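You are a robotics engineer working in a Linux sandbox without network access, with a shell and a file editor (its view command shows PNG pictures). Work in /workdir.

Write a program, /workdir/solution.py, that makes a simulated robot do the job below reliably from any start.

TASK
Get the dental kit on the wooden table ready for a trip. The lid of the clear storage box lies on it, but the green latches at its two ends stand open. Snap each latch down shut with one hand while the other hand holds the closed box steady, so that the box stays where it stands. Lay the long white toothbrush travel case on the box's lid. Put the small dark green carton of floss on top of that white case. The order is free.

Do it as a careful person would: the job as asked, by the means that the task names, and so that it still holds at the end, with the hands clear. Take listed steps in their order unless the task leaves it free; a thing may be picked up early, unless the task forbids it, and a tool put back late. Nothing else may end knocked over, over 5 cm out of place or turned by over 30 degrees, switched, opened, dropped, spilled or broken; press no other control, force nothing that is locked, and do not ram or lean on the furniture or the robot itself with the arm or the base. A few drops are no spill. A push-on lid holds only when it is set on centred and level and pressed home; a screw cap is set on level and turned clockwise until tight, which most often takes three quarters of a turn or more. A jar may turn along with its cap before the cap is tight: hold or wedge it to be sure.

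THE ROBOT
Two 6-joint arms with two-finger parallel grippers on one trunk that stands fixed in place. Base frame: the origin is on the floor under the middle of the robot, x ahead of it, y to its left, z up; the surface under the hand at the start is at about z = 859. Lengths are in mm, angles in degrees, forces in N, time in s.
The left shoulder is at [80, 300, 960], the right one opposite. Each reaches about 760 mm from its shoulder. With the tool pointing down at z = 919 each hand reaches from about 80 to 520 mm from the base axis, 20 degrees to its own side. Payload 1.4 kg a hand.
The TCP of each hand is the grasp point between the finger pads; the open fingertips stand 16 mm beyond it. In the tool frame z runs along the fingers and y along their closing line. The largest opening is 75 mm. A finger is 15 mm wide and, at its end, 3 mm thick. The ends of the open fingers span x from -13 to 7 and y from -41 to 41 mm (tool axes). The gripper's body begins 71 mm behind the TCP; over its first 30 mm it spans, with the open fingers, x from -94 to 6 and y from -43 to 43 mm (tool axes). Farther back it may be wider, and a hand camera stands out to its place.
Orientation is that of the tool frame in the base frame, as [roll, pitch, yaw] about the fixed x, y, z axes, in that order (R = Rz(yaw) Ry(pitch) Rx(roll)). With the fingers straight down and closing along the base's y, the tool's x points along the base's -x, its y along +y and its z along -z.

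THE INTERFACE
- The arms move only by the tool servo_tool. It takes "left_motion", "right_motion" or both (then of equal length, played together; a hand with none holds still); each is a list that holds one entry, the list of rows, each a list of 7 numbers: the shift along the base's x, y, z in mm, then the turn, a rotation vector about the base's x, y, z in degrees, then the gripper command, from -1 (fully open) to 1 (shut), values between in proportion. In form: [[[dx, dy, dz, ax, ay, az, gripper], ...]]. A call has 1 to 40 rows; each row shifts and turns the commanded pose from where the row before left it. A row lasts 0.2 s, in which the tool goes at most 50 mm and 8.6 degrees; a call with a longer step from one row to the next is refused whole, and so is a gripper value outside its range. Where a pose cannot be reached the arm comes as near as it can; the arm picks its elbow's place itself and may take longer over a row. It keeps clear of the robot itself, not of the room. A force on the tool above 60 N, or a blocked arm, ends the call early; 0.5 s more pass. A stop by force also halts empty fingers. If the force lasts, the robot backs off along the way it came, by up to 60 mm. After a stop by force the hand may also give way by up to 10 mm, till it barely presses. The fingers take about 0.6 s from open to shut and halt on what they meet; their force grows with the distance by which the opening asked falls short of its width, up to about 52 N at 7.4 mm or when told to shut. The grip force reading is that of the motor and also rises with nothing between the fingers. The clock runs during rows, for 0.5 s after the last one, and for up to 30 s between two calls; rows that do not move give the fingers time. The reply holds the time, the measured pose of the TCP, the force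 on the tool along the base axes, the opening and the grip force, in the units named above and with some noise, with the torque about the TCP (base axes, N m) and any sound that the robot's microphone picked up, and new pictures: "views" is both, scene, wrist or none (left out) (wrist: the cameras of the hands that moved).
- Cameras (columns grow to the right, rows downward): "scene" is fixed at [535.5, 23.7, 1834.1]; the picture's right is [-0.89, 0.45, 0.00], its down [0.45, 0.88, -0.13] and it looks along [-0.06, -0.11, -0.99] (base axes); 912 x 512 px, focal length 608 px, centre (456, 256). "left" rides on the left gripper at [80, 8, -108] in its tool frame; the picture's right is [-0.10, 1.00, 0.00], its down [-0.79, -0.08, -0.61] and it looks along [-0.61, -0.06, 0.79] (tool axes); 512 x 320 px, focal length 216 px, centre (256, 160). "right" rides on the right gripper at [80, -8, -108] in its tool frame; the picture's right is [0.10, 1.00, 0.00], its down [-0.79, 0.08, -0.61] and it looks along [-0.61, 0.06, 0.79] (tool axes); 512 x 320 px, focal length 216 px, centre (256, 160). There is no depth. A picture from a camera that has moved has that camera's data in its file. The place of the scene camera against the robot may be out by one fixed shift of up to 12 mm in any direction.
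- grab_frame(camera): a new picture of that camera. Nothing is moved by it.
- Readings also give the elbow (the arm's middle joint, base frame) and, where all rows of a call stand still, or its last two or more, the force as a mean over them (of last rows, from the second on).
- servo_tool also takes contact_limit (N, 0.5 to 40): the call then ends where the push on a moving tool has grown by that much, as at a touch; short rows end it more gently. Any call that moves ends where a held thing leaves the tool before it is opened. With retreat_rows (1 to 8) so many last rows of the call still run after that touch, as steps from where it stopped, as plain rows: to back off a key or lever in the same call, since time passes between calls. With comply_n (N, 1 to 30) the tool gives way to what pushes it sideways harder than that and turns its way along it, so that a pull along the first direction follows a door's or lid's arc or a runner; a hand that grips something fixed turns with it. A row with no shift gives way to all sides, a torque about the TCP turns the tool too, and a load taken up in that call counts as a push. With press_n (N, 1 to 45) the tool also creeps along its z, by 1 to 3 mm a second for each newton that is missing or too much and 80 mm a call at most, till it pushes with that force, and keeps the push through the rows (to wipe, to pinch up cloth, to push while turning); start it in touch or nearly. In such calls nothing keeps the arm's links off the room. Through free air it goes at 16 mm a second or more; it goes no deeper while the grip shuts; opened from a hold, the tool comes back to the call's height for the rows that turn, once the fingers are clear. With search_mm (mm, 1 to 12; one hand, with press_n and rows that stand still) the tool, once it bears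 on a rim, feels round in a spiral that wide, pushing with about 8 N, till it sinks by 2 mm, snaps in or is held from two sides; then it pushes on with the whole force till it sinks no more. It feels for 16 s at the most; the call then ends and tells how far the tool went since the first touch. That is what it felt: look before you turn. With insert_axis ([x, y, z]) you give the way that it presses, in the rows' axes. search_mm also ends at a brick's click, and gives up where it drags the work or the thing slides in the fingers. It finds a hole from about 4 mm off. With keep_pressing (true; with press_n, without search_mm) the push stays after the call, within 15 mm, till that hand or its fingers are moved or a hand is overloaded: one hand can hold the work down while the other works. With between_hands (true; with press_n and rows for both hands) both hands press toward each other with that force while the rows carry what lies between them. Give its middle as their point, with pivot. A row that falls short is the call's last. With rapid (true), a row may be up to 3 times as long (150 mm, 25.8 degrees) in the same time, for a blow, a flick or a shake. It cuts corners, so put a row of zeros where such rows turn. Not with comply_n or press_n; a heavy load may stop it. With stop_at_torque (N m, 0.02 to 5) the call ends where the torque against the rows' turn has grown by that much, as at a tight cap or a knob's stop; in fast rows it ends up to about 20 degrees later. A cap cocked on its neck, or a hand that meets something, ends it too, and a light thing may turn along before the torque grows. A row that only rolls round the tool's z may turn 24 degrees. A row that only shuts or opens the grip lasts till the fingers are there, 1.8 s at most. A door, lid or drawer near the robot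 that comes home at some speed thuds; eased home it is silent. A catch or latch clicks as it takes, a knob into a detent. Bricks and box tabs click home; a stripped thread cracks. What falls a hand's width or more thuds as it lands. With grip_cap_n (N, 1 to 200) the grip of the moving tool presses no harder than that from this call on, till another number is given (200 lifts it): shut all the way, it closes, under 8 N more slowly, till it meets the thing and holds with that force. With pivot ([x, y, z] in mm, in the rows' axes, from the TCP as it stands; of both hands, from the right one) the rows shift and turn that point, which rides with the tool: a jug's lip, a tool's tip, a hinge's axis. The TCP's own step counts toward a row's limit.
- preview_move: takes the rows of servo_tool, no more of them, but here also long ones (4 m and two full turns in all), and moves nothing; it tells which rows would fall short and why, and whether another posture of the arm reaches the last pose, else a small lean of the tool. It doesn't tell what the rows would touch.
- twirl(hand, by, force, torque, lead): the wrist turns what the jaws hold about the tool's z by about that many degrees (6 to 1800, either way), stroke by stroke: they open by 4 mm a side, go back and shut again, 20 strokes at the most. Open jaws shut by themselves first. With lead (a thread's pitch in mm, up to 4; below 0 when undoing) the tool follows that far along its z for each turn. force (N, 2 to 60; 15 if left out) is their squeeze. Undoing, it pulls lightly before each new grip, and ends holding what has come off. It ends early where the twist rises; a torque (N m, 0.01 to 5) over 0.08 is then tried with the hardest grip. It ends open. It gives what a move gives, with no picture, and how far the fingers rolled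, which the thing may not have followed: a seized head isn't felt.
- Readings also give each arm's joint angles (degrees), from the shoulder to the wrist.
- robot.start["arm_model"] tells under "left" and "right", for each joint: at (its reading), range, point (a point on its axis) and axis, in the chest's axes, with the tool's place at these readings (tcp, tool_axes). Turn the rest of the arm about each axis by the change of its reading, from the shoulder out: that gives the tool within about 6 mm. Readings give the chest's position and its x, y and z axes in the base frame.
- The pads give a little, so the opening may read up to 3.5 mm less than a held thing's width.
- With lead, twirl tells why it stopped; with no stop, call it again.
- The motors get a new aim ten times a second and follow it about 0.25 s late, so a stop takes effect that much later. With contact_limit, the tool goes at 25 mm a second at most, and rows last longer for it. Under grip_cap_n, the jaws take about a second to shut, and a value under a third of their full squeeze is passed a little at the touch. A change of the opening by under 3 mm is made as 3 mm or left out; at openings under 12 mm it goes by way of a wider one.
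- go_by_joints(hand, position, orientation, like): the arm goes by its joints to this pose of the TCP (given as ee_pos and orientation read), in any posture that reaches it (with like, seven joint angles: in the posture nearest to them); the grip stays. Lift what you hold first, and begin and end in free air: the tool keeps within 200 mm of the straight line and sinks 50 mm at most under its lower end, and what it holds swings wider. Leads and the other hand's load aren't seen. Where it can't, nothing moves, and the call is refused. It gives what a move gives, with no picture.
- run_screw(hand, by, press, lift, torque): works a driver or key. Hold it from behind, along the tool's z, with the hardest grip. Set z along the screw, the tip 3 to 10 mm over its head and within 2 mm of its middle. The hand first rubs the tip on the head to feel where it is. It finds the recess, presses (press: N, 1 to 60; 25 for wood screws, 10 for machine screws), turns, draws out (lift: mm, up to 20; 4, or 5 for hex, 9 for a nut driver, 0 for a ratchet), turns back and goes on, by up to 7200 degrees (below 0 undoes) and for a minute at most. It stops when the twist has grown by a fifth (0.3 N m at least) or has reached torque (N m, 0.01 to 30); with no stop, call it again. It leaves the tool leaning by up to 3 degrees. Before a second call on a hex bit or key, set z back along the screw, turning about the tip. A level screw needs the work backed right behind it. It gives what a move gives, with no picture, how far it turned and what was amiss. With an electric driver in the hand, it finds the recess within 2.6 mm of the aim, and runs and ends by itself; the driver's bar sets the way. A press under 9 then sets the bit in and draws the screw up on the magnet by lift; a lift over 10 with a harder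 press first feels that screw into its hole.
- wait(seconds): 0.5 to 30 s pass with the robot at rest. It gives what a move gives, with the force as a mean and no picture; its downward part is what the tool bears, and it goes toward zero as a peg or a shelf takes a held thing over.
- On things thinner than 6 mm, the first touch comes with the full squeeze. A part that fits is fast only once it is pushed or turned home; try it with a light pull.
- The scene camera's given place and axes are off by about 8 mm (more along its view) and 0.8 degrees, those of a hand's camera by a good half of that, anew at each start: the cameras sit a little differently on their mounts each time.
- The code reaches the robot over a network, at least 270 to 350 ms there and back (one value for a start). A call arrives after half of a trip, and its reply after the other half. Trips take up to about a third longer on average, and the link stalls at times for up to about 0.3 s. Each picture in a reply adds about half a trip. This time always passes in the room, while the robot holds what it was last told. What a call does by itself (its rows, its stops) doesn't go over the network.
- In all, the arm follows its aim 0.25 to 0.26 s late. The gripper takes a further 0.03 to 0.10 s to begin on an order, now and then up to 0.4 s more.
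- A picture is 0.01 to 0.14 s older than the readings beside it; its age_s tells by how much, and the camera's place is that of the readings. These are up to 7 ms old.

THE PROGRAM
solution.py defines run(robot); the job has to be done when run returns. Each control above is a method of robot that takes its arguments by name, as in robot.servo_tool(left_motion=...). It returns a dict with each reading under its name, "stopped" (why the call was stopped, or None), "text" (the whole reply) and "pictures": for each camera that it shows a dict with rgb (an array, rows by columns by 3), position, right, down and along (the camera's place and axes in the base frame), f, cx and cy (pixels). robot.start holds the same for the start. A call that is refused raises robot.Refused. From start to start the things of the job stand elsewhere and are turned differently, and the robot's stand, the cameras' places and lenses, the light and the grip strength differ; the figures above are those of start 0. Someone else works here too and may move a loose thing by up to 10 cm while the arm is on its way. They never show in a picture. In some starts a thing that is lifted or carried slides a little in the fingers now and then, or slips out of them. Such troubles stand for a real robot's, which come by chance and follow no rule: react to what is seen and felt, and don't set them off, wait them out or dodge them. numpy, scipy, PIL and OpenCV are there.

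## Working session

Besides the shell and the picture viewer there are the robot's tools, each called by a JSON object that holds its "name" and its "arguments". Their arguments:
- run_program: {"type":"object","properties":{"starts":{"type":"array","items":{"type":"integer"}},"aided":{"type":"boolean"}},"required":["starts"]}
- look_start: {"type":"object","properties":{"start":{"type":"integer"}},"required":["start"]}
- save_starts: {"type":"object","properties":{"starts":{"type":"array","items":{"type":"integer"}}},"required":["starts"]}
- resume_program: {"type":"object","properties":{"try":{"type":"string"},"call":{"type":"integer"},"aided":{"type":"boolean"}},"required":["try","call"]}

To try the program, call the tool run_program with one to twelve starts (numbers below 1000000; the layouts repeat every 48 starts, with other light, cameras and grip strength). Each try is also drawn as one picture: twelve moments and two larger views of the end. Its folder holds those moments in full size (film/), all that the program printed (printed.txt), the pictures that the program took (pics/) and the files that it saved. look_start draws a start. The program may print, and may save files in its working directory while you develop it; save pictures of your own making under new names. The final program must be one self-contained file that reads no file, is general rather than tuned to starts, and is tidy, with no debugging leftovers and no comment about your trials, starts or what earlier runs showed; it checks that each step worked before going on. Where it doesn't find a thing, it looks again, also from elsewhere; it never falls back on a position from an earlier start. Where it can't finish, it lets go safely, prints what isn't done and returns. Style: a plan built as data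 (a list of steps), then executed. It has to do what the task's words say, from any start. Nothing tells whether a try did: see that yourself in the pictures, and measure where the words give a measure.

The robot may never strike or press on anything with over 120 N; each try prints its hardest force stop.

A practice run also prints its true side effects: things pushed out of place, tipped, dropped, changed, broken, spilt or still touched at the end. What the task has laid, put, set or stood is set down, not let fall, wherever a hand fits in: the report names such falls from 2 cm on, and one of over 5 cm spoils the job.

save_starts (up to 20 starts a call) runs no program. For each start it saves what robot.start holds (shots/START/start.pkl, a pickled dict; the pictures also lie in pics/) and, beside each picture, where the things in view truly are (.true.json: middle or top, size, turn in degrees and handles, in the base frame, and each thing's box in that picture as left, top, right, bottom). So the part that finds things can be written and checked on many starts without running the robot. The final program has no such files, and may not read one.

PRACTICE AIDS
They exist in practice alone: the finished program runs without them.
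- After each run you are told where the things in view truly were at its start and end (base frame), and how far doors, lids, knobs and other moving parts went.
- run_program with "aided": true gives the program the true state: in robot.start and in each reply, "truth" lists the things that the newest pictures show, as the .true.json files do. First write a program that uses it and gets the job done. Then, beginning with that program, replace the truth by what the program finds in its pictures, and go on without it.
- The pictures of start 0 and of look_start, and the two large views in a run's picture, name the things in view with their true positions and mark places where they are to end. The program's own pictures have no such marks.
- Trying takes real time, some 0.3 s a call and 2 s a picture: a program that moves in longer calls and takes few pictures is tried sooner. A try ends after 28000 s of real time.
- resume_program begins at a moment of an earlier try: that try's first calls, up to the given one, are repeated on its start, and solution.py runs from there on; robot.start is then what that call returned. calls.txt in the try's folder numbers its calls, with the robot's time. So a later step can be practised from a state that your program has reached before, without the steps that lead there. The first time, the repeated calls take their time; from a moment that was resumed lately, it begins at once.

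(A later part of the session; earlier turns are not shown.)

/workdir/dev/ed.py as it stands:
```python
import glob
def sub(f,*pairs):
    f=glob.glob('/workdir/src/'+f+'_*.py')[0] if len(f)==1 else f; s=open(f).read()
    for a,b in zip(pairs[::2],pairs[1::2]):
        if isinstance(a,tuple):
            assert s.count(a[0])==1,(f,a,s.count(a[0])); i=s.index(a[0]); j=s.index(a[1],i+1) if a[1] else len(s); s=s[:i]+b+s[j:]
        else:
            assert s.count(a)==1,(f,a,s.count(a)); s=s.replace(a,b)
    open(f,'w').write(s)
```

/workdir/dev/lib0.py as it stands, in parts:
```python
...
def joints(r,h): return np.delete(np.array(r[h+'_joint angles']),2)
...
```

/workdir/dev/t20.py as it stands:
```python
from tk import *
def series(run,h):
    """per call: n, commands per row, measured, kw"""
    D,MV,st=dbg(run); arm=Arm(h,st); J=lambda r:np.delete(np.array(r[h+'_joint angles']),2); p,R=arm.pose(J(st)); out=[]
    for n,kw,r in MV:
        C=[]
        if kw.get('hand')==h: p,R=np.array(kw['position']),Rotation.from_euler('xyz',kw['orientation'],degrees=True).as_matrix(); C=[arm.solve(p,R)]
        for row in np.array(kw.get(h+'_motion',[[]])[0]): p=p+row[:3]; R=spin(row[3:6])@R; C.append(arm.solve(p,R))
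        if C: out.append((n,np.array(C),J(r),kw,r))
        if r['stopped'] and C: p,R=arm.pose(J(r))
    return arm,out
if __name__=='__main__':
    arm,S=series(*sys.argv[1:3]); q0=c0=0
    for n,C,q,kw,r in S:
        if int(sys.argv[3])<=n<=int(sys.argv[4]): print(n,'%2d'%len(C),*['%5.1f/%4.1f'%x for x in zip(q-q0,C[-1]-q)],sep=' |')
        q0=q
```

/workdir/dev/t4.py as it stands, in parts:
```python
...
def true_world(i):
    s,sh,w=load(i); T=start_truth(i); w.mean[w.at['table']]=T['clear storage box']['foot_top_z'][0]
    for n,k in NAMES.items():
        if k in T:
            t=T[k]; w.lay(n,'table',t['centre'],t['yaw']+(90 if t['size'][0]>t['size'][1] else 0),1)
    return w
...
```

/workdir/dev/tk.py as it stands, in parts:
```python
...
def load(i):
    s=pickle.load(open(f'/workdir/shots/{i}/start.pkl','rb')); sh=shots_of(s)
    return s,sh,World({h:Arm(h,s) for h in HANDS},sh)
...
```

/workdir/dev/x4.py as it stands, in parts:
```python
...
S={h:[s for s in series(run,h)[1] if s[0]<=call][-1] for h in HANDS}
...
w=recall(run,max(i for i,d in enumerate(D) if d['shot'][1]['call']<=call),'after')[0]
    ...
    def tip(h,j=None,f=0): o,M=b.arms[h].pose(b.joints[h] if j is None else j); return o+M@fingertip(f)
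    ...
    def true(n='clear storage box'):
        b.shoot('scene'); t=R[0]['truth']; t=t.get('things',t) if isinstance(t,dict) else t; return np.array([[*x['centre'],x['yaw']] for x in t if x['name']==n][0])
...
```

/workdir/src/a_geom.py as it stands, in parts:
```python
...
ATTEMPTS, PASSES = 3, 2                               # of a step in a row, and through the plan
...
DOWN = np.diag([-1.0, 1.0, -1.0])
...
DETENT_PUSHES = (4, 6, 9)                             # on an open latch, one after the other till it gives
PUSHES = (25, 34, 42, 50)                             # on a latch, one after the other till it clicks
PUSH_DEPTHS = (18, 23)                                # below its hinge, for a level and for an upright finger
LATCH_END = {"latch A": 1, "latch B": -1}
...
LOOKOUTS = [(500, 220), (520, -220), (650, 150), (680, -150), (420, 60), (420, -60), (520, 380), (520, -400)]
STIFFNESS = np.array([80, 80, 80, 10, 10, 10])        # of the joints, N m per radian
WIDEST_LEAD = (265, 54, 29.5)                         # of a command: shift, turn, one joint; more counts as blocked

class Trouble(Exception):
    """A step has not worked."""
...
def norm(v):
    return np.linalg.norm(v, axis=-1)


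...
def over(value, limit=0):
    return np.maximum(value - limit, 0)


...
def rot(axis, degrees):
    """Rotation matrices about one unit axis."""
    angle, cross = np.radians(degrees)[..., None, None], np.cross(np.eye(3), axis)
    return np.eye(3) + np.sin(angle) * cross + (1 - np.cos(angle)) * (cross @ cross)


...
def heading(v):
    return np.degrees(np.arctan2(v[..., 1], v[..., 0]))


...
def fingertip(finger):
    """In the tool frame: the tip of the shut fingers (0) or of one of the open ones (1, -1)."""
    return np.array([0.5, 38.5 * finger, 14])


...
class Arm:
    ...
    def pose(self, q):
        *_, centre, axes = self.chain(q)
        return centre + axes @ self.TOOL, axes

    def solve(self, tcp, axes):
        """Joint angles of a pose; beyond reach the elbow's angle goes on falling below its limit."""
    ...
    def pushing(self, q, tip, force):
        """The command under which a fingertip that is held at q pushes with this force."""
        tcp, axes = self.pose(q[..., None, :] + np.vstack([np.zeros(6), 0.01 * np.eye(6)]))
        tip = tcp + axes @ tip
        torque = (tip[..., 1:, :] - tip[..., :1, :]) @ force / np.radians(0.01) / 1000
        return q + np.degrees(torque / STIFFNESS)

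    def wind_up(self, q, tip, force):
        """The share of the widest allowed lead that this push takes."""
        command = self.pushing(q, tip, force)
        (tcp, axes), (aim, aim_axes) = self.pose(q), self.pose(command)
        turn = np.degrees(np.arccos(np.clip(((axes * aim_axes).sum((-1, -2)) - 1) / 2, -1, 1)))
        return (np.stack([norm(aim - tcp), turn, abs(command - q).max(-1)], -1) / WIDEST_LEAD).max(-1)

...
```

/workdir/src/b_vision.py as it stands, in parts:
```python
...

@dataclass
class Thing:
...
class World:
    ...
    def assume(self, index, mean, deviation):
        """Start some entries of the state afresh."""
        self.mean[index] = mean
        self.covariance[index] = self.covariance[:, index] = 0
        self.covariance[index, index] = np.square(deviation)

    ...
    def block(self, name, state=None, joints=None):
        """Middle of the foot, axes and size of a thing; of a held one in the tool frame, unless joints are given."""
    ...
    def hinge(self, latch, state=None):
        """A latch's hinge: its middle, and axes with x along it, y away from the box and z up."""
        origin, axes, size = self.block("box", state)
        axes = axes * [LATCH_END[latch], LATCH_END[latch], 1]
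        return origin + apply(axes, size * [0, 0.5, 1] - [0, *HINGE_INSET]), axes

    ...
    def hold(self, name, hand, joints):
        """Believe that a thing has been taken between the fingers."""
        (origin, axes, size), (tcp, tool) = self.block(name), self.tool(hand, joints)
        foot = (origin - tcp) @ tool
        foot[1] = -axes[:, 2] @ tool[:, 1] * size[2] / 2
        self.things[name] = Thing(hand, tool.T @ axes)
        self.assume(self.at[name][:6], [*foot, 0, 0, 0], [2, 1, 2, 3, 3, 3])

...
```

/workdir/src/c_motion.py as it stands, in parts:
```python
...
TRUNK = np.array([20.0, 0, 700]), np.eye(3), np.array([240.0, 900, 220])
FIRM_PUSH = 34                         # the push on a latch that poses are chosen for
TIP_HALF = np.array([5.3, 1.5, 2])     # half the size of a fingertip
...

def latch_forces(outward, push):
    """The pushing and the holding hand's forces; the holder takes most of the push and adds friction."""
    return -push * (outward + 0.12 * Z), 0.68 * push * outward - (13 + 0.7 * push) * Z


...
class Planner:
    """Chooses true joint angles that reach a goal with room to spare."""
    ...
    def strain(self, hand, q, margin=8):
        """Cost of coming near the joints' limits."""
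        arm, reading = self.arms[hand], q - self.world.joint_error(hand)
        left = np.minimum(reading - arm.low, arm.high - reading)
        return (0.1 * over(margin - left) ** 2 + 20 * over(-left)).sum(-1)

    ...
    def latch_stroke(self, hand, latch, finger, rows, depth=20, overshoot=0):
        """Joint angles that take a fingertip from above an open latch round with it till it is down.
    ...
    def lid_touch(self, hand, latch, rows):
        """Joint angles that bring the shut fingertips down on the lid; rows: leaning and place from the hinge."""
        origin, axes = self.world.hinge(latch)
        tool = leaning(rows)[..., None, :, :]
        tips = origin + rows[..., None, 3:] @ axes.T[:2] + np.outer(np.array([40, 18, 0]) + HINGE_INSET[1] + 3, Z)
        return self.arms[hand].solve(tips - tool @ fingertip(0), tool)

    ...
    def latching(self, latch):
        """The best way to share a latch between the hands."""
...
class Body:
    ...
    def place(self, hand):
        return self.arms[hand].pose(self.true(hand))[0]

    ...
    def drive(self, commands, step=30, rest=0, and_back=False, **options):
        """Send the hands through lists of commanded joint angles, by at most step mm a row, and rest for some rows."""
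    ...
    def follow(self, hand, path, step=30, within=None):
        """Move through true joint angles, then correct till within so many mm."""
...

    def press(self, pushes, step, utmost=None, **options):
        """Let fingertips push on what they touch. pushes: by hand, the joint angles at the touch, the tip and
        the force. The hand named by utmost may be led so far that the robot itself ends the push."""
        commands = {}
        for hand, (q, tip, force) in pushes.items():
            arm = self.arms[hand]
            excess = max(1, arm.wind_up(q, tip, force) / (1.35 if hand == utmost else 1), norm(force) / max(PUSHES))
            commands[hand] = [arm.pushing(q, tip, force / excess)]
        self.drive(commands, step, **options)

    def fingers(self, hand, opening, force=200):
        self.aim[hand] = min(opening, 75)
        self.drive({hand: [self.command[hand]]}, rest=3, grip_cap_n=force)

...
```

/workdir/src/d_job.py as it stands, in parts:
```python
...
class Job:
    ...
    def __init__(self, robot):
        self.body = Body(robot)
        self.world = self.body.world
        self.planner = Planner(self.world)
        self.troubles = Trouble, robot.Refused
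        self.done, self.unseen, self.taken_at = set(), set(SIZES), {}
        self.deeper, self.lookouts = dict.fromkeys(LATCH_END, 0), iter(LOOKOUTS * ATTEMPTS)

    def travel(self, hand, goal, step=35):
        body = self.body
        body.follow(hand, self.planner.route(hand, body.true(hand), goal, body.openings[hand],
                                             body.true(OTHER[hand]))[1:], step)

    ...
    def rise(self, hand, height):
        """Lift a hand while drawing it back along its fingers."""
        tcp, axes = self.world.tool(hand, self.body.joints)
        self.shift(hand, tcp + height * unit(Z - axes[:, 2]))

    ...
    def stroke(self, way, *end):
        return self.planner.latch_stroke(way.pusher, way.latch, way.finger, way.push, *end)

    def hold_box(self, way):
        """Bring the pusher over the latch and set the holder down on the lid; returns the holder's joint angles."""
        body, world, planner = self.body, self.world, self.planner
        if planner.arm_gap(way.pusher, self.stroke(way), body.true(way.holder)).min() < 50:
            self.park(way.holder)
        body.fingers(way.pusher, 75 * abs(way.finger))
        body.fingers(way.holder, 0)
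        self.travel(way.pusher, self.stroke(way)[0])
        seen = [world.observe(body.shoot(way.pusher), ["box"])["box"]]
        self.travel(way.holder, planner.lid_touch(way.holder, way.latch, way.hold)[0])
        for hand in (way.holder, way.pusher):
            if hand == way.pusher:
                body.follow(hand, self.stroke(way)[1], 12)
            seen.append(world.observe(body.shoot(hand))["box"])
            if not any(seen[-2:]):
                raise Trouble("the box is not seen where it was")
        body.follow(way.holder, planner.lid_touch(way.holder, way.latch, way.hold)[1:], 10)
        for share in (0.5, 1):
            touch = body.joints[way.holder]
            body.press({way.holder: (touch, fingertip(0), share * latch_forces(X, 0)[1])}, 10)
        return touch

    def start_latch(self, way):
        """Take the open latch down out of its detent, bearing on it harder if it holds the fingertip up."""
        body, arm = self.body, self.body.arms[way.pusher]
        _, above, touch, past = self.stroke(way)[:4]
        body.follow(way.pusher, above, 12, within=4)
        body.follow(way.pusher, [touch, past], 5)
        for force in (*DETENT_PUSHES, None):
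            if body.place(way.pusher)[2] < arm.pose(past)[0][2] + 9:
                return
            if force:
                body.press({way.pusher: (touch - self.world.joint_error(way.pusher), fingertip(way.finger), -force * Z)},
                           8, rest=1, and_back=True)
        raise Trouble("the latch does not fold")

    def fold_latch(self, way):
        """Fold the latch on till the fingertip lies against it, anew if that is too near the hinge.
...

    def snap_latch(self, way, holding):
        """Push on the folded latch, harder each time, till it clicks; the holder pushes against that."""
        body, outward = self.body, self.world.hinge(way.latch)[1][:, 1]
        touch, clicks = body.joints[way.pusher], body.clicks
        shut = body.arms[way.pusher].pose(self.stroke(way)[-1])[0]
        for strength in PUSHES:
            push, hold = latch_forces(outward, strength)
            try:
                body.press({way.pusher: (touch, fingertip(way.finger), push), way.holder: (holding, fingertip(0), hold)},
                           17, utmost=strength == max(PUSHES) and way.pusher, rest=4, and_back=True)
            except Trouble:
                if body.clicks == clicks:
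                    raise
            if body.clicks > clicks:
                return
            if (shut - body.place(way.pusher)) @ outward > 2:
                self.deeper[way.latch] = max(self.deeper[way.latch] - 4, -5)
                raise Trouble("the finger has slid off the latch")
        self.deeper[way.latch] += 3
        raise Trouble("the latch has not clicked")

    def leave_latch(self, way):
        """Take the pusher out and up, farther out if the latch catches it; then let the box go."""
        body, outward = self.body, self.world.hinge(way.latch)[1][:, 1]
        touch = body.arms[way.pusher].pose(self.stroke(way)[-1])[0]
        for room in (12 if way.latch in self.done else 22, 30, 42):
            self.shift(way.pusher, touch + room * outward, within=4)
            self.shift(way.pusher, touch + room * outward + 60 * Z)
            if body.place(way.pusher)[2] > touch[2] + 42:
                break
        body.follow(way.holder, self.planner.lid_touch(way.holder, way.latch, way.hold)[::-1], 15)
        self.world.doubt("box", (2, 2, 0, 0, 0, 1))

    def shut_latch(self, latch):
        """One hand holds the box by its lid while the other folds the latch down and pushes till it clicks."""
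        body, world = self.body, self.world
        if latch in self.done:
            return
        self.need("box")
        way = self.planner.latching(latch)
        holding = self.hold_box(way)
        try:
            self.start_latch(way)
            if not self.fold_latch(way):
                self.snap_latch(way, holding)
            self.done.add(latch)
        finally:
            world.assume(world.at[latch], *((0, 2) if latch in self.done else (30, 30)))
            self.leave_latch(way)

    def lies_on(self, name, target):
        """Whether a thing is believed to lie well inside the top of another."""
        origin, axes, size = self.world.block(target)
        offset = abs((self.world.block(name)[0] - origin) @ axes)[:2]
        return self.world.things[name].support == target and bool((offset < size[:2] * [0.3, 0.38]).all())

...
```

{"name": "resume_program", "arguments": {"try": "022_start57", "call": 15, "aided": true}}

```text
start 57: the program crashed; ended at 50 s after 2 calls; force stops 1, the hardest at 69 N; side effects: kit box was pushed out of place; kit box/cap is still touched; picture: runs/027_start57/film.png
truly, at the start (base frame, mm): clear storage box middle [516.0, 36.0, 892.0], turned -123.0 degrees; clear box front latch middle [400.0, 117.0, 939.0], turned to 90.0 degrees (shut 0.0, open 90.0); clear box back latch middle [638.0, -36.0, 939.0], turned to 90.0 degrees (shut 0.0, open 90.0); toothbrush travel case middle [494.0, -182.0, 873.0], turned 72.0 degrees; clear box lid middle [516.0, 36.0, 932.0], turned -123.0 degrees; mint floss pack middle [579.0, 294.0, 866.0], turned 3.0 degrees; throat lozenges pack middle [564.0, 248.0, 877.0], turned 179.0 degrees; guest towel middle [593.0, -449.0, 857.0], its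 own corners [[340.0, -286.0, 857.0], [327.0, -577.0, 860.0], [829.0, -603.0, 857.0], [842.0, -311.0, 858.0]], 100% lying open; whitening strips box middle [449.0, 61.0, 876.0], turned -123.0 degrees; toothbrush middle [542.0, 55.0, 899.0], turned -123.0 degrees; floss picks box middle [549.0, 14.0, 876.0], turned -123.0 degrees; battery tester button middle [733.0, -165.0, 877.0], slid to -0.0 (shut 0.0, open 2.0); rechargeable battery middle [732.0, 155.0, 867.0], turned -95.0 degrees; cotton scarf middle [617.0, 600.0, 857.0], its own corners [[369.0, 860.0, 857.0], [364.0, 363.0, 859.0], [863.0, 345.0, 857.0], [868.0, 842.0, 858.0]], 100% lying open; rechargeable battery middle [731.0, 124.0, 867.0], turned -91.0 degrees; battery tester middle [750.0, -153.0, 868.0], turned -99.0 degrees
truly, at the end (base frame, mm): clear storage box middle [495.0, -18.0, 892.0], turned -126.0 degrees; clear box front latch middle [383.0, 70.0, 939.0], turned to 90.0 degrees (shut 0.0, open 90.0); clear box back latch middle [612.0, -97.0, 939.0], turned to 90.0 degrees (shut 0.0, open 90.0); toothbrush travel case middle [494.0, -182.0, 873.0], turned 72.0 degrees; clear box lid middle [495.0, -18.0, 932.0], turned -126.0 degrees; mint floss pack middle [579.0, 294.0, 866.0], turned 3.0 degrees; toothbrush middle [522.0, -1.0, 899.0], turned -126.0 degrees; whitening strips box middle [429.0, 11.0, 876.0], turned -126.0 degrees; floss picks box middle [527.0, -41.0, 876.0], turned -126.0 degrees; throat lozenges pack middle [564.0, 248.0, 877.0], turned 179.0 degrees; rechargeable battery middle [730.0, 93.0, 867.0], turned -87.0 degrees; battery dish middle [730.0, 77.0, 866.0], turned -91.0 degrees; rechargeable battery middle [731.0, 124.0, 867.0], turned -91.0 degrees; rechargeable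 battery middle [730.0, 62.0, 867.0], turned -95.0 degrees; rechargeable battery middle [732.0, 155.0, 867.0], turned -95.0 degrees; rechargeable battery middle [729.0, 31.0, 867.0], turned -91.0 degrees
truly, parts that move: clear box front latch turns from 0 (shut) to 90 (open) degrees: 90 at the start, 90 to 90 on the way, 90 at the end; clear box back latch turns from 0 (shut) to 90 (open) degrees: 90 at the start, 90 to 90 on the way, 90 at the end; battery tester button slides from 0 (shut) to 2 (open) mm: -0 at the start, -0 to -0 on the way, -0 at the end
Traceback (most recent call last):
  File "solution.py", line 1403, in run
    q=arm.solve(p+np.outer([40,18,3],Z)-M@fingertip(0),M); job.travel(h,q[0]); b.follow(h,q[1:],10)
                                                           ~~~~~~~~~~^^^^^^^^
  File "solution.py", line 1048, in travel
    body.follow(hand, self.planner.route(hand, body.true(hand), goal, body.openings[hand],
    ~~~~~~~~~~~^^^^^^^^^^^^^^^^^^^^^^^^^^^^^^^^^^^^^^^^^^^^^^^^^^^^^^^^^^^^^^^^^^^^^^^^^^^
  File "solution.py", line 1009, in follow
    self.drive({hand: commands}, step, rest=1)
    ~~~~~~~~~~^^^^^^^^^^^^^^^^^^^^^^^^^^^^^^^^
  File "solution.py", line 993, in drive
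    raise Trouble(f"a move ended early ({reply['stopped'] or 'out of reach'})")
<run_path>.Trouble: a move ended early (stopped in row 27 (left hand): the force on the tool passed its limit at 69 N (the readings are from after the stop); the commanded pose is now the measured one)
```

```bash
cd /workdir/dev && cat > /tmp/b1.py <<'E'
h,l='left','latch A'; A=w.hinge(l)[1]; b.fingers(h,0); arm=b.arms[h]
for lean,roll,sg in((25,0,1),(25,15,-1),(25,40,1),(25,90,-1),(45,0,1),(45,-90,-1)):
    p=w.block('box')[0]+w.block('box')[2][2]*Z+45*A[:,1]; sw=rot(Z,heading(p-arm.base)); M=sw@rot(Y,-lean)@rot(Z,roll)@DOWN; d=sg*sw[:,1]
    q=arm.solve(p+np.outer([40,18,3],Z)-M@fingertip(0),M)
    if P.strain(h,q,0).max()>0: print('skip',lean,roll,q[0]); continue
    job.travel(h,q[0]); b.follow(h,q[1:],10)
    for N in(6,13): q0=b.joints[h]; b.press({h:(q0,fingertip(0),-N*Z)},10)
    q0=b.joints[h]; o=[]; t0=true()
    for T in(0,4,7,10,13,16):
        b.press({h:(q0,fingertip(0),T*d-22*Z)},17,rest=4); s=(tip(h)-tip(h,q0))@d; o.append('%.0f(%.0f/%.0f)'%(s,F(h)@d,-F(h)[2]))
        if s>18: break
    print(lean,roll,*o,'box',S(true()-t0)); b.drive({h:[b.joints[h]]},17); job.rise(h,40)
E
python3 x4.py 022:57 15 /tmp/b1.py
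```

```text
(no output)
```

{"name": "resume_program", "arguments": {"try": "022_start57", "call": 15, "aided": true}}

```text
start 57: the program ran to its end; ended at 184 s after 73 calls; force stops 0; side effects: none; picture: runs/028_start57/film.png
truly, at the start (base frame, mm): clear storage box middle [516.0, 36.0, 892.0], turned -123.0 degrees; clear box front latch middle [400.0, 117.0, 939.0], turned to 90.0 degrees (shut 0.0, open 90.0); clear box back latch middle [638.0, -36.0, 939.0], turned to 90.0 degrees (shut 0.0, open 90.0); toothbrush travel case middle [494.0, -182.0, 873.0], turned 72.0 degrees; clear box lid middle [516.0, 36.0, 932.0], turned -123.0 degrees; mint floss pack middle [579.0, 294.0, 866.0], turned 3.0 degrees; throat lozenges pack middle [564.0, 248.0, 877.0], turned 179.0 degrees; guest towel middle [593.0, -449.0, 857.0], its own corners [[340.0, -286.0, 857.0], [327.0, -577.0, 860.0], [829.0, -603.0, 857.0], [842.0, -311.0, 858.0]], 100% lying open; whitening strips box middle [449.0, 61.0, 876.0], turned -123.0 degrees; toothbrush middle [542.0, 55.0, 899.0], turned -123.0 degrees; floss picks box middle [549.0, 14.0, 876.0], turned -123.0 degrees; battery tester button middle [733.0, -165.0, 877.0], slid to -0.0 (shut 0.0, open 2.0); rechargeable battery middle [732.0, 155.0, 867.0], turned -95.0 degrees; cotton scarf middle [617.0, 600.0, 857.0], its own corners [[369.0, 860.0, 857.0], [364.0, 363.0, 859.0], [863.0, 345.0, 857.0], [868.0, 842.0, 858.0]], 100% lying open; rechargeable battery middle [731.0, 124.0, 867.0], turned -91.0 degrees; battery tester middle [750.0, -153.0, 868.0], turned -99.0 degrees
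truly, at the end (base frame, mm): clear storage box middle [519.0, 47.0, 892.0], turned -123.0 degrees; clear box front latch middle [404.0, 129.0, 939.0], turned to 90.0 degrees (shut 0.0, open 90.0); clear box back latch middle [641.0, -27.0, 939.0], turned to 90.0 degrees (shut 0.0, open 90.0); toothbrush travel case middle [494.0, -182.0, 873.0], turned 72.0 degrees; clear box lid middle [519.0, 47.0, 932.0], turned -123.0 degrees; mint floss pack middle [579.0, 294.0, 866.0], turned 3.0 degrees; whitening strips box middle [452.0, 71.0, 876.0], turned -123.0 degrees; toothbrush middle [545.0, 63.0, 899.0], turned -123.0 degrees; floss picks box middle [552.0, 23.0, 876.0], turned -123.0 degrees; throat lozenges pack middle [564.0, 248.0, 877.0], turned 179.0 degrees; rechargeable battery middle [729.0, 31.0, 867.0], turned -91.0 degrees; rechargeable battery middle [730.0, 62.0, 867.0], turned -95.0 degrees; rechargeable battery middle [728.0, 0.0, 867.0], turned -87.0 degrees; rechargeable battery middle [730.0, 93.0, 867.0], turned -87.0 degrees; battery dish middle [730.0, 77.0, 866.0], turned -91.0 degrees; rechargeable battery middle [731.0, 124.0, 867.0], turned -91.0 degrees
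truly, parts that move: clear box front latch turns from 0 (shut) to 90 (open) degrees: 90 at the start, 90 to 90 on the way, 90 at the end; clear box back latch turns from 0 (shut) to 90 (open) degrees: 90 at the start, 90 to 90 on the way, 90 at the end; battery tester button slides from 0 (shut) to 2 (open) mm: -0 at the start, -0 to -0 on the way, -0 at the end
25 0 1(-0/20) 4(3/20) 6(6/21) 40(5/21) box 15,31,0,-1
25 15 -1(0/21) 3(3/20) 5(6/20) 36(4/20) box -17,-27,0,1
25 40 -1(-0/20) 2(3/20) 3(6/20) 33(5/20) box 15,26,0,0
25 90 0(-1/20) 4(3/22) 8(5/21) 32(4/20) box -17,-22,0,0
45 0 0(0/19) 3(2/20) 14(5/20) 38(4/19) box 13,31,0,0
45 -90 1(-0/19) 4(3/19) 8(4/20) 32(4/20) box -13,-25,0,0
```

```bash
cd /workdir/dev && python3 -c "
import cv2,glob,numpy as np
f=sorted(glob.glob('../runs/026_start57/film/*')); a=[cv2.imread(f[k]) for k in(1,11)]; print(a[0].shape); b=cv2.imread('../runs/026_start57/film.png'); print(b.shape)
h,w=a[0].shape[:2]; cv2.imwrite('z.png',np.hstack([x[h//8:h*7//8,w//6:w*5//6] for x in a]))"
```

```text
(400, 640, 3)
(1000, 1280, 3)
```

View /workdir/dev/z.png

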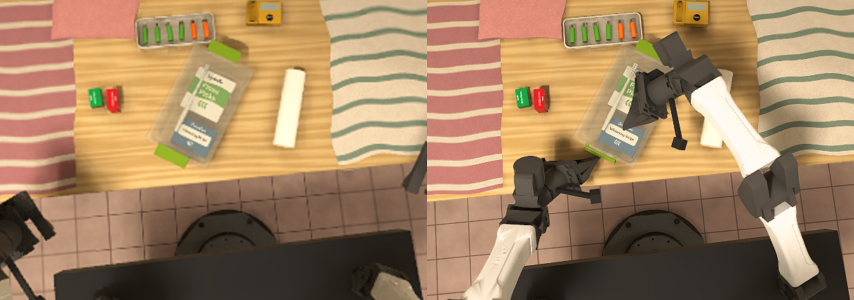

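```bash
cd /workdir/dev && sed -i "s/p=w.block('box')\[0\]+w.block('box')\[2\]\[2\]\*Z+45\*A\[:,1\]/p=np.array([470,300,w.top('table')])/; s/((25,0,1),.*)):/((0,0,1),(25,0,1),(15,90,-1),(30,90,-1),(50,0,1),(50,-90,-1)):/; s/for T in(0,4,7,10,13,16)/for T in(0,6,8,10,12,14,17,20)/; s/t0=true()//; s/,'box',S(true()-t0)//" /tmp/b1.py && python3 x4.py 022:57 15 /tmp/b1.py
```

```text
(no output)
```

{"name": "resume_program", "arguments": {"try": "022_start57", "call": 15}}

```text
start 57: the program ran to its end; ended at 209 s after 83 calls; force stops 0; side effects: none; picture: runs/029_start57/film.png
truly, at the start (base frame, mm): clear storage box middle [516.0, 36.0, 892.0], turned -123.0 degrees; clear box front latch middle [400.0, 117.0, 939.0], turned to 90.0 degrees (shut 0.0, open 90.0); clear box back latch middle [638.0, -36.0, 939.0], turned to 90.0 degrees (shut 0.0, open 90.0); toothbrush travel case middle [494.0, -182.0, 873.0], turned 72.0 degrees; clear box lid middle [516.0, 36.0, 932.0], turned -123.0 degrees; mint floss pack middle [579.0, 294.0, 866.0], turned 3.0 degrees; throat lozenges pack middle [564.0, 248.0, 877.0], turned 179.0 degrees; guest towel middle [593.0, -449.0, 857.0], its own corners [[340.0, -286.0, 857.0], [327.0, -577.0, 860.0], [829.0, -603.0, 857.0], [842.0, -311.0, 858.0]], 100% lying open; whitening strips box middle [449.0, 61.0, 876.0], turned -123.0 degrees; toothbrush middle [542.0, 55.0, 899.0], turned -123.0 degrees; floss picks box middle [549.0, 14.0, 876.0], turned -123.0 degrees; battery tester button middle [733.0, -165.0, 877.0], slid to -0.0 (shut 0.0, open 2.0); rechargeable battery middle [732.0, 155.0, 867.0], turned -95.0 degrees; cotton scarf middle [617.0, 600.0, 857.0], its own corners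 [[369.0, 860.0, 857.0], [364.0, 363.0, 859.0], [863.0, 345.0, 857.0], [868.0, 842.0, 858.0]], 100% lying open; rechargeable battery middle [731.0, 124.0, 867.0], turned -91.0 degrees; battery tester middle [750.0, -153.0, 868.0], turned -99.0 degrees
truly, at the end (base frame, mm): clear storage box middle [516.0, 36.0, 892.0], turned -123.0 degrees; clear box front latch middle [400.0, 117.0, 939.0], turned to 90.0 degrees (shut 0.0, open 90.0); clear box back latch middle [638.0, -36.0, 939.0], turned to 90.0 degrees (shut 0.0, open 90.0); toothbrush travel case middle [494.0, -182.0, 873.0], turned 72.0 degrees; clear box lid middle [516.0, 36.0, 932.0], turned -123.0 degrees; mint floss pack middle [579.0, 294.0, 866.0], turned 3.0 degrees; throat lozenges pack middle [564.0, 248.0, 877.0], turned 179.0 degrees; whitening strips box middle [449.0, 61.0, 876.0], turned -123.0 degrees; toothbrush middle [542.0, 55.0, 899.0], turned -123.0 degrees; floss picks box middle [549.0, 14.0, 876.0], turned -123.0 degrees; rechargeable battery middle [732.0, 155.0, 867.0], turned -95.0 degrees; rechargeable battery middle [731.0, 124.0, 867.0], turned -91.0 degrees; rechargeable battery middle [730.0, 93.0, 867.0], turned -87.0 degrees; battery dish middle [730.0, 77.0, 866.0], turned -91.0 degrees; rechargeable battery middle [730.0, 62.0, 867.0], turned -95.0 degrees; cotton scarf middle [617.0, 600.0, 857.0], its own corners [[369.0, 860.0, 857.0], [364.0, 363.0, 859.0], [863.0, 345.0, 857.0], [868.0, 842.0, 858.0]], 100% lying open
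truly, parts that move: clear box front latch turns from 0 (shut) to 90 (open) degrees: 90 at the start, 90 to 90 on the way, 90 at the end; clear box back latch turns from 0 (shut) to 90 (open) degrees: 90 at the start, 90 to 90 on the way, 90 at the end; battery tester button slides from 0 (shut) to 2 (open) mm: -0 at the start, -0 to -0 on the way, -0 at the end
0 0 0(0/21) 4(6/22) 4(8/20) 5(10/21) 6(11/21) 7(13/22) 15(15/21) 43(14/20)
25 0 1(-0/21) 4(5/21) 5(6/21) 6(9/21) 6(10/21) 7(12/21) 19(13/21)
15 90 -1(-1/21) 3(5/21) 4(7/21) 4(9/21) 6(11/22) 6(13/22) 17(13/21) 45(14/19)
30 90 1(-0/19) 4(5/19) 5(6/20) 6(8/19) 7(11/19) 7(12/19) 20(14/20)
50 0 1(0/18) 4(5/18) 4(7/17) 6(8/18) 7(10/17) 11(11/18) 18(13/20) 36(14/20)
50 -90 -1(2/19) 2(6/20) 3(9/19) 3(10/20) 4(10/20) 5(12/20) 12(13/20) 24(13/22)
```

```bash
cd /workdir/dev && cat t9.py; cat > t44.py <<'E'
import os
os.environ['OMP_NUM_THREADS']=os.environ['OPENBLAS_NUM_THREADS']='1'
from t4 import *
for i in map(int,sys.argv[1:]):
    w=true_world(i); P=Planner(w); o=[]
    for l in LATCH_END:
        y=P.latching(l); out=w.hinge(l)[1][:,1]; f,g=latch_forces(out,FIRM_PUSH)
        q=P.latch_stroke(y.pusher,l,y.finger,y.push)[-1]; r=P.lid_touch(y.holder,l,y.hold)[-1]; a,b=w.arms[y.pusher],w.arms[y.holder]
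        o.append('%s%2d H%2.0f x%3.0f hold%3.0f N0%3.0f at%4.0f,%4.0f d%.0f e%2.0f'%(y.pusher[0],y.finger,FIRM_PUSH/a.wind_up(q,fingertip(y.finger),f),y.push[3],norm(g)/b.wind_up(r,fingertip(0),g),40/b.wind_up(r,fingertip(0),-40*Z),*y.hold[3:],norm((b.pose(r)[0]-b.base)[:2]),r[2]))
    print('%2d'%i,' | '.join(o),flush=True)
E
cp -r ../src /tmp/src_before; python3 - <<'E'
from ed import sub
sub('c',"    return -push * (outward + 0.12 * Z), 0.68 * push * outward - (13 + 0.7 * push) * Z","    against = 0.6 * over(push, 6)\n    return -push * (outward + 0.2 * Z), against * outward - np.sqrt(50 ** 2 - against ** 2) * Z")
E
(python3 t44.py $(seq 0 2 35) > /tmp/a & python3 t44.py $(seq 1 2 35) > /tmp/b; wait; sort -n /tmp/a /tmp/b)
```

```text
from t4 import *
for i in map(int,sys.argv[1:]):
    w=true_world(i); P=Planner(w); o=[]; t=time.time()
    for l in LATCH_END:
        y=P.latching(l); h,g,f,pu,ho=y.pusher,y.holder,y.finger,y.push,y.hold; hg=w.hinge(l); q=P.latch_stroke(h,l,f,pu)
        qh=P.lid_touch(g,l,ho); Fs=np.arange(0,61); FF=latch_forces(hg[1][:,1],34)
        c=P.touch_cost(h,l,f,q[None],FF[0])[0]; c2=P.touch_cost(g,l,0,qh[None],FF[1])[0]; qh=qh[-1]
        def top(h,q,tip,k):
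            a=w.arms[h]; return '%d/%d'%(max([F for F in Fs if a.wind_up(q,tip,latch_forces(hg[1][:,1],F)[k])<=1]),max([0]+[F for F in Fs if P.strain(h,a.pushing(q,tip,latch_forces(hg[1][:,1],F)[k])+[0,0,3.5,0,0,0],0)<1e-6]))
        o.append('x%d %s f%d lean%.0f c%.0f+%.0f push%s hold%s at%s gap%.0f'%(hg[0][0],h[0],f,norm(pu[:2]),c,c2,top(h,q[-1],fingertip(f),0),top(g,qh,fingertip(0),1),ho[3:].astype(int),P.arm_gap(g,qh,q).min()))
    print(i,*o,'%.0fs'%(time.time()-t),sep=' | ',flush=True)
 0 r 0 H46 x  1 hold 62 N0 49 at   5,-195 d535 e49 | l 0 H47 x -0 hold 64 N0 56 at  -5,-170 d509 e50
 1 r 0 H46 x  2 hold 55 N0 47 at  16,-197 d544 e49 | l 0 H46 x -1 hold 46 N0 40 at -29,-220 d580 e47
 2 r 0 H46 x  0 hold 60 N0 51 at   9,-178 d523 e50 | l 0 H46 x -1 hold 57 N0 47 at -11,-200 d539 e49
 3 r 0 H46 x -1 hold 51 N0 40 at  14,-126 d540 e46 | l 0 H44 x -2 hold 62 N0 47 at  -3,-206 d540 e51
 4 r 0 H48 x -0 hold 57 N0 50 at  12,-166 d529 e49 | l 0 H46 x -1 hold 60 N0 47 at  -7,-204 d538 e50
 5 r 0 H46 x  0 hold 66 N0 51 at   3,-179 d515 e56 | l 0 H46 x -0 hold 69 N0 59 at  -2,-167 d485 e61
 6 r 0 H46 x -1 hold 41 N0 37 at  39,-140 d596 e45 | l 0 H39 x-11 hold 75 N0 59 at -10,-177 d502 e49
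 7 r 0 H46 x  0 hold 64 N0 55 at   5,-174 d511 e52 | l 0 H46 x -1 hold 65 N0 52 at  -4,-179 d515 e54
 8 r 0 H43 x -1 hold 66 N0 50 at  -1,-187 d530 e53 | l 0 H46 x  1 hold 58 N0 49 at  -9,-138 d509 e47
 9 r 0 H45 x  8 hold 79 N0 52 at   9,-172 d478 e75 | l 0 H46 x  0 hold 51 N0 40 at -16,-117 d542 e46
10 r 0 H46 x -0 hold 71 N0 64 at   0,-164 d468 e67 | l 0 H47 x -1 hold 70 N0 53 at  -1,-173 d514 e57
11 r-1 H32 x 23 hold 64 N0 50 at  22,-191 d532 e52 | l 0 H46 x -1 hold 52 N0 39 at -12,-118 d507 e46
12 r 0 H46 x  0 hold105 N0 91 at   1,-167 d407 e73 | l 0 H46 x -0 hold 72 N0 55 at  -0,-167 d491 e63
13 l 0 H45 x  4 hold 51 N0 42 at   1,-104 d478 e54 | l 1 H31 x-22 hold 71 N0 47 at -22,-181 d458 e90
14 r 0 H46 x -1 hold 49 N0 43 at  19,-135 d554 e47 | l 0 H40 x -7 hold 63 N0 48 at  -9,-201 d534 e50
15 r 0 H46 x  0 hold 53 N0 38 at  11,-127 d510 e46 | l 0 H42 x-24 hold 54 N0 41 at -20,-220 d571 e48
16 r 0 H46 x -1 hold 51 N0 45 at  20,-162 d553 e47 | l 0 H46 x -2 hold 64 N0 51 at  -5,-189 d531 e50
17 r 0 H46 x  0 hold 70 N0 58 at   1,-167 d484 e64 | l 0 H47 x -0 hold 71 N0 55 at  -0,-166 d494 e62
18 r 0 H46 x  0 hold 72 N0 57 at   1,-167 d493 e62 | l 0 H46 x  0 hold 72 N0 60 at  -1,-166 d482 e65
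19 r 0 H46 x  2 hold 60 N0 51 at  10,-187 d530 e49 | l 0 H46 x -0 hold 50 N0 43 at -21,-210 d562 e48
20 r 0 H46 x  1 hold 51 N0 38 at  11,-110 d510 e46 | l 1 H30 x-24 hold 64 N0 49 at -22,-201 d523 e58
21 r 0 H39 x 21 hold 72 N0 51 at  21,-172 d490 e68 | l 0 H46 x -1 hold 50 N0 39 at -15,-109 d545 e46
22 r 0 H46 x -1 hold 62 N0 60 at   5,-148 d492 e51 | l 0 H42 x -0 hold 81 N0 63 at   0,-170 d486 e57
23 r 0 H47 x  0 hold 69 N0 59 at   2,-168 d481 e62 | l 0 H46 x -1 hold 61 N0 48 at  -6,-199 d535 e50
24 r 0 H46 x  0 hold 58 N0 48 at   9,-198 d541 e49 | l 0 H47 x -1 hold 70 N0 58 at  -2,-166 d483 e65
25 r 0 H46 x  1 hold 51 N0 43 at  19,-220 d563 e48 | l 0 H46 x -1 hold 52 N0 45 at -19,-193 d552 e48
26 r 0 H46 x  1 hold 50 N0 37 at   7,-102 d529 e45 | l 1 H31 x-22 hold 64 N0 50 at -21,-199 d528 e53
27 r 0 H46 x  0 hold 58 N0 51 at  12,-175 d531 e48 | l 0 H47 x -1 hold 91 N0 75 at  -0,-170 d457 e58
28 r 0 H46 x -1 hold 51 N0 43 at  15,-137 d544 e47 | l 0 H43 x -3 hold 71 N0 53 at  -3,-176 d514 e53
29 r 0 H46 x -1 hold 65 N0 59 at   3,-163 d502 e51 | l 0 H46 x -1 hold 71 N0 54 at  -1,-169 d513 e55
30 r 0 H44 x  0 hold 89 N0 75 at  -0,-174 d438 e67 | l 0 H46 x  1 hold 51 N0 43 at -17,-135 d546 e46
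31 r 0 H46 x  2 hold 90 N0 74 at   2,-172 d458 e58 | l 0 H47 x  1 hold 54 N0 47 at -14,-157 d539 e48
32 r 0 H47 x -1 hold 59 N0 52 at  11,-163 d522 e49 | l 0 H46 x -1 hold 58 N0 46 at  -8,-213 d544 e49
33 r 0 H46 x  0 hold 56 N0 40 at   9,-122 d510 e46 | l 0 H40 x  2 hold 66 N0 51 at   4,-190 d524 e54
34 r 0 H46 x  1 hold 61 N0 52 at   7,-185 d527 e49 | l 0 H46 x -0 hold 55 N0 47 at -14,-194 d543 e49
35 r 0 H34 x 24 hold 93 N0 58 at  24,-171 d437 e86 | r 0 H45 x -4 hold 56 N0 48 at  -1,-106 d449 e59
```

```bash
cd /workdir/dev && cat ed.py && python3 - <<'E'
from ed import sub
sub('a',"PUSHES = (25, 34, 42, 50)                             # on a latch, one after the other till it clicks",
"PUSHES = (7, 14, 20, 25, 30, 35, 40, 45, 50)          # on a latch, one after the other till it clicks",
"(265, 54, 29.5)  ","(265, 54, 29.2)  ")
sub('c',("def latch_forces(","@dataclass"),'''def latch_forces(outward, push, share=1):
    """The pushing and the holding hand's forces. The holder bears down hard, so that neither its own tip
    nor the box slides, and shares the push with the table."""
    hold, against = min(20 + 1.4 * push, 48), share * np.interp(push, (7, 30, 50), (0, 18, 27))
    return -push * (outward + 0.2 * Z), against * outward - np.sqrt(hold ** 2 - against ** 2) * Z


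''',
"FIRM_PUSH = 34 ","FIRM_PUSH = 32 ",
("    def press(self","    def fingers("),'''    def pressing(self, hand, finger, force, utmost=0.94):
        """The command under which a fingertip pushes on what it touches, within this share of the widest lead."""
        arm, q, tip = self.arms[hand], self.joints[hand], fingertip(finger)
        return {hand: [arm.pushing(q, tip, force / max(1, arm.wind_up(q, tip, force) / utmost))]}

''')
sub('d','set the holder down on the lid; returns the holder\'s joint angles."""','set the holder down on the lid."""',
("        for share in (0.5, 1):\n","    def start_latch"),'''        for force in (7, 16):
            body.drive(body.pressing(way.holder, 0, -force * Z), 10)

''',
("                body.press({way.pusher: (touch - self","        raise Trouble(\"the latch does not fold"),
'''                body.drive(body.pressing(way.pusher, way.finger, -force * Z), 8, rest=1, and_back=True)
''',
("    def snap_latch(","    def leave_latch("),'''    def snap_latch(self, way):
        """Push on the folded latch, harder step by step, till it clicks; the holder pushes against that."""
        body, axes, clicks = self.body, self.world.hinge(way.latch)[1], self.body.clicks
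        shut = body.arms[way.pusher].pose(self.stroke(way)[-1])[0]
        places = []
        for strength in PUSHES:
            push, hold = latch_forces(axes[:, 1], strength, self.share)
            utmost = 1.35 if strength == PUSHES[-1] else 1      # the robot itself ends the last push
            body.drive(body.pressing(way.pusher, way.finger, push, utmost) | body.pressing(way.holder, 0, hold), 12, rest=2)
            if body.clicks > clicks:
                return
            places.append(np.array([body.place(way.pusher), body.place(way.holder)]) @ axes)
            (aside, _, up), (_, forward, _) = places[-1] - places[:2][-1]
            if up > 6 or abs(aside) > 20:
                self.deeper[way.latch] += 3
                raise Trouble("the finger slides off the latch")
            if abs(forward) > 10:
                self.share *= 0.75 if forward > 0 else 1.25
                raise Trouble("the hold on the box slips")
            if strength == PUSHES[-2]:
                self.deeper[way.latch] += -4 if (shut - body.place(way.pusher)) @ axes[:, 1] > 6 else 3
        raise Trouble("the latch has not clicked")

''',
("        holding = self.hold_box(way)\n","    def lies_on"),'''        self.hold_box(way)
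        clicks = body.clicks
        try:
            self.start_latch(way)
            clicks = body.clicks
            self.fold_latch(way)
            if body.clicks == clicks:
                self.snap_latch(way)
        finally:
            if body.clicks > clicks:
                self.done.add(latch)
            world.assume(world.at[latch], *((0, 2) if latch in self.done else (30, 30)))
            self.leave_latch(way)

''',
"self.deeper, self.lookouts = dict.fromkeys(LATCH_END, 0), iter(LOOKOUTS * ATTEMPTS)",
"self.lookouts = iter(LOOKOUTS * ATTEMPTS)\n        self.deeper, self.share = dict.fromkeys(LATCH_END, 0), 1      # learnt from pushes that fail")
E
grep -B2 -A1 click ../runs/0[12]*/log.txt | grep -c click; python3 - <<'E'
import glob,pickle
for d in sorted(glob.glob('/workdir/runs/01[4-8]*')+glob.glob('/workdir/runs/02[12]*')):
    try: D,MV,st=pickle.load(open(d+'/dbg.pkl','rb'))
    except: continue
    x=[(n,len([k for k in kw if 'motion' in k])) for n,kw,r in MV if 'click' in r['text']]
    if len(x)!=2 or any(k!=2 for _,k in x): print(d[-11:],x)
E
```

```text
import glob
def sub(f,*pairs):
    f=glob.glob('/workdir/src/'+f+'_*.py')[0] if len(f)==1 else f; s=open(f).read()
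    for a,b in zip(pairs[::2],pairs[1::2]):
        if isinstance(a,tuple):
            assert s.count(a[0])==1,(f,a,s.count(a[0])); i=s.index(a[0]); j=s.index(a[1],i+1) if a[1] else len(s); s=s[:i]+b+s[j:]
        else:
            assert s.count(a)==1,(f,a,s.count(a)); s=s.replace(a,b)
    open(f,'w').write(s)
103
014_start13 [(32, 1), (73, 1), (93, 2), (179, 2)]
014_start26 [(35, 1), (52, 2), (58, 1), (74, 1), (78, 1), (89, 1)]
/014_start9 [(64, 2)]
016_start11 [(37, 2), (129, 1)]
022_start57 [(103, 2)]
022_start75 [(111, 2)]
```

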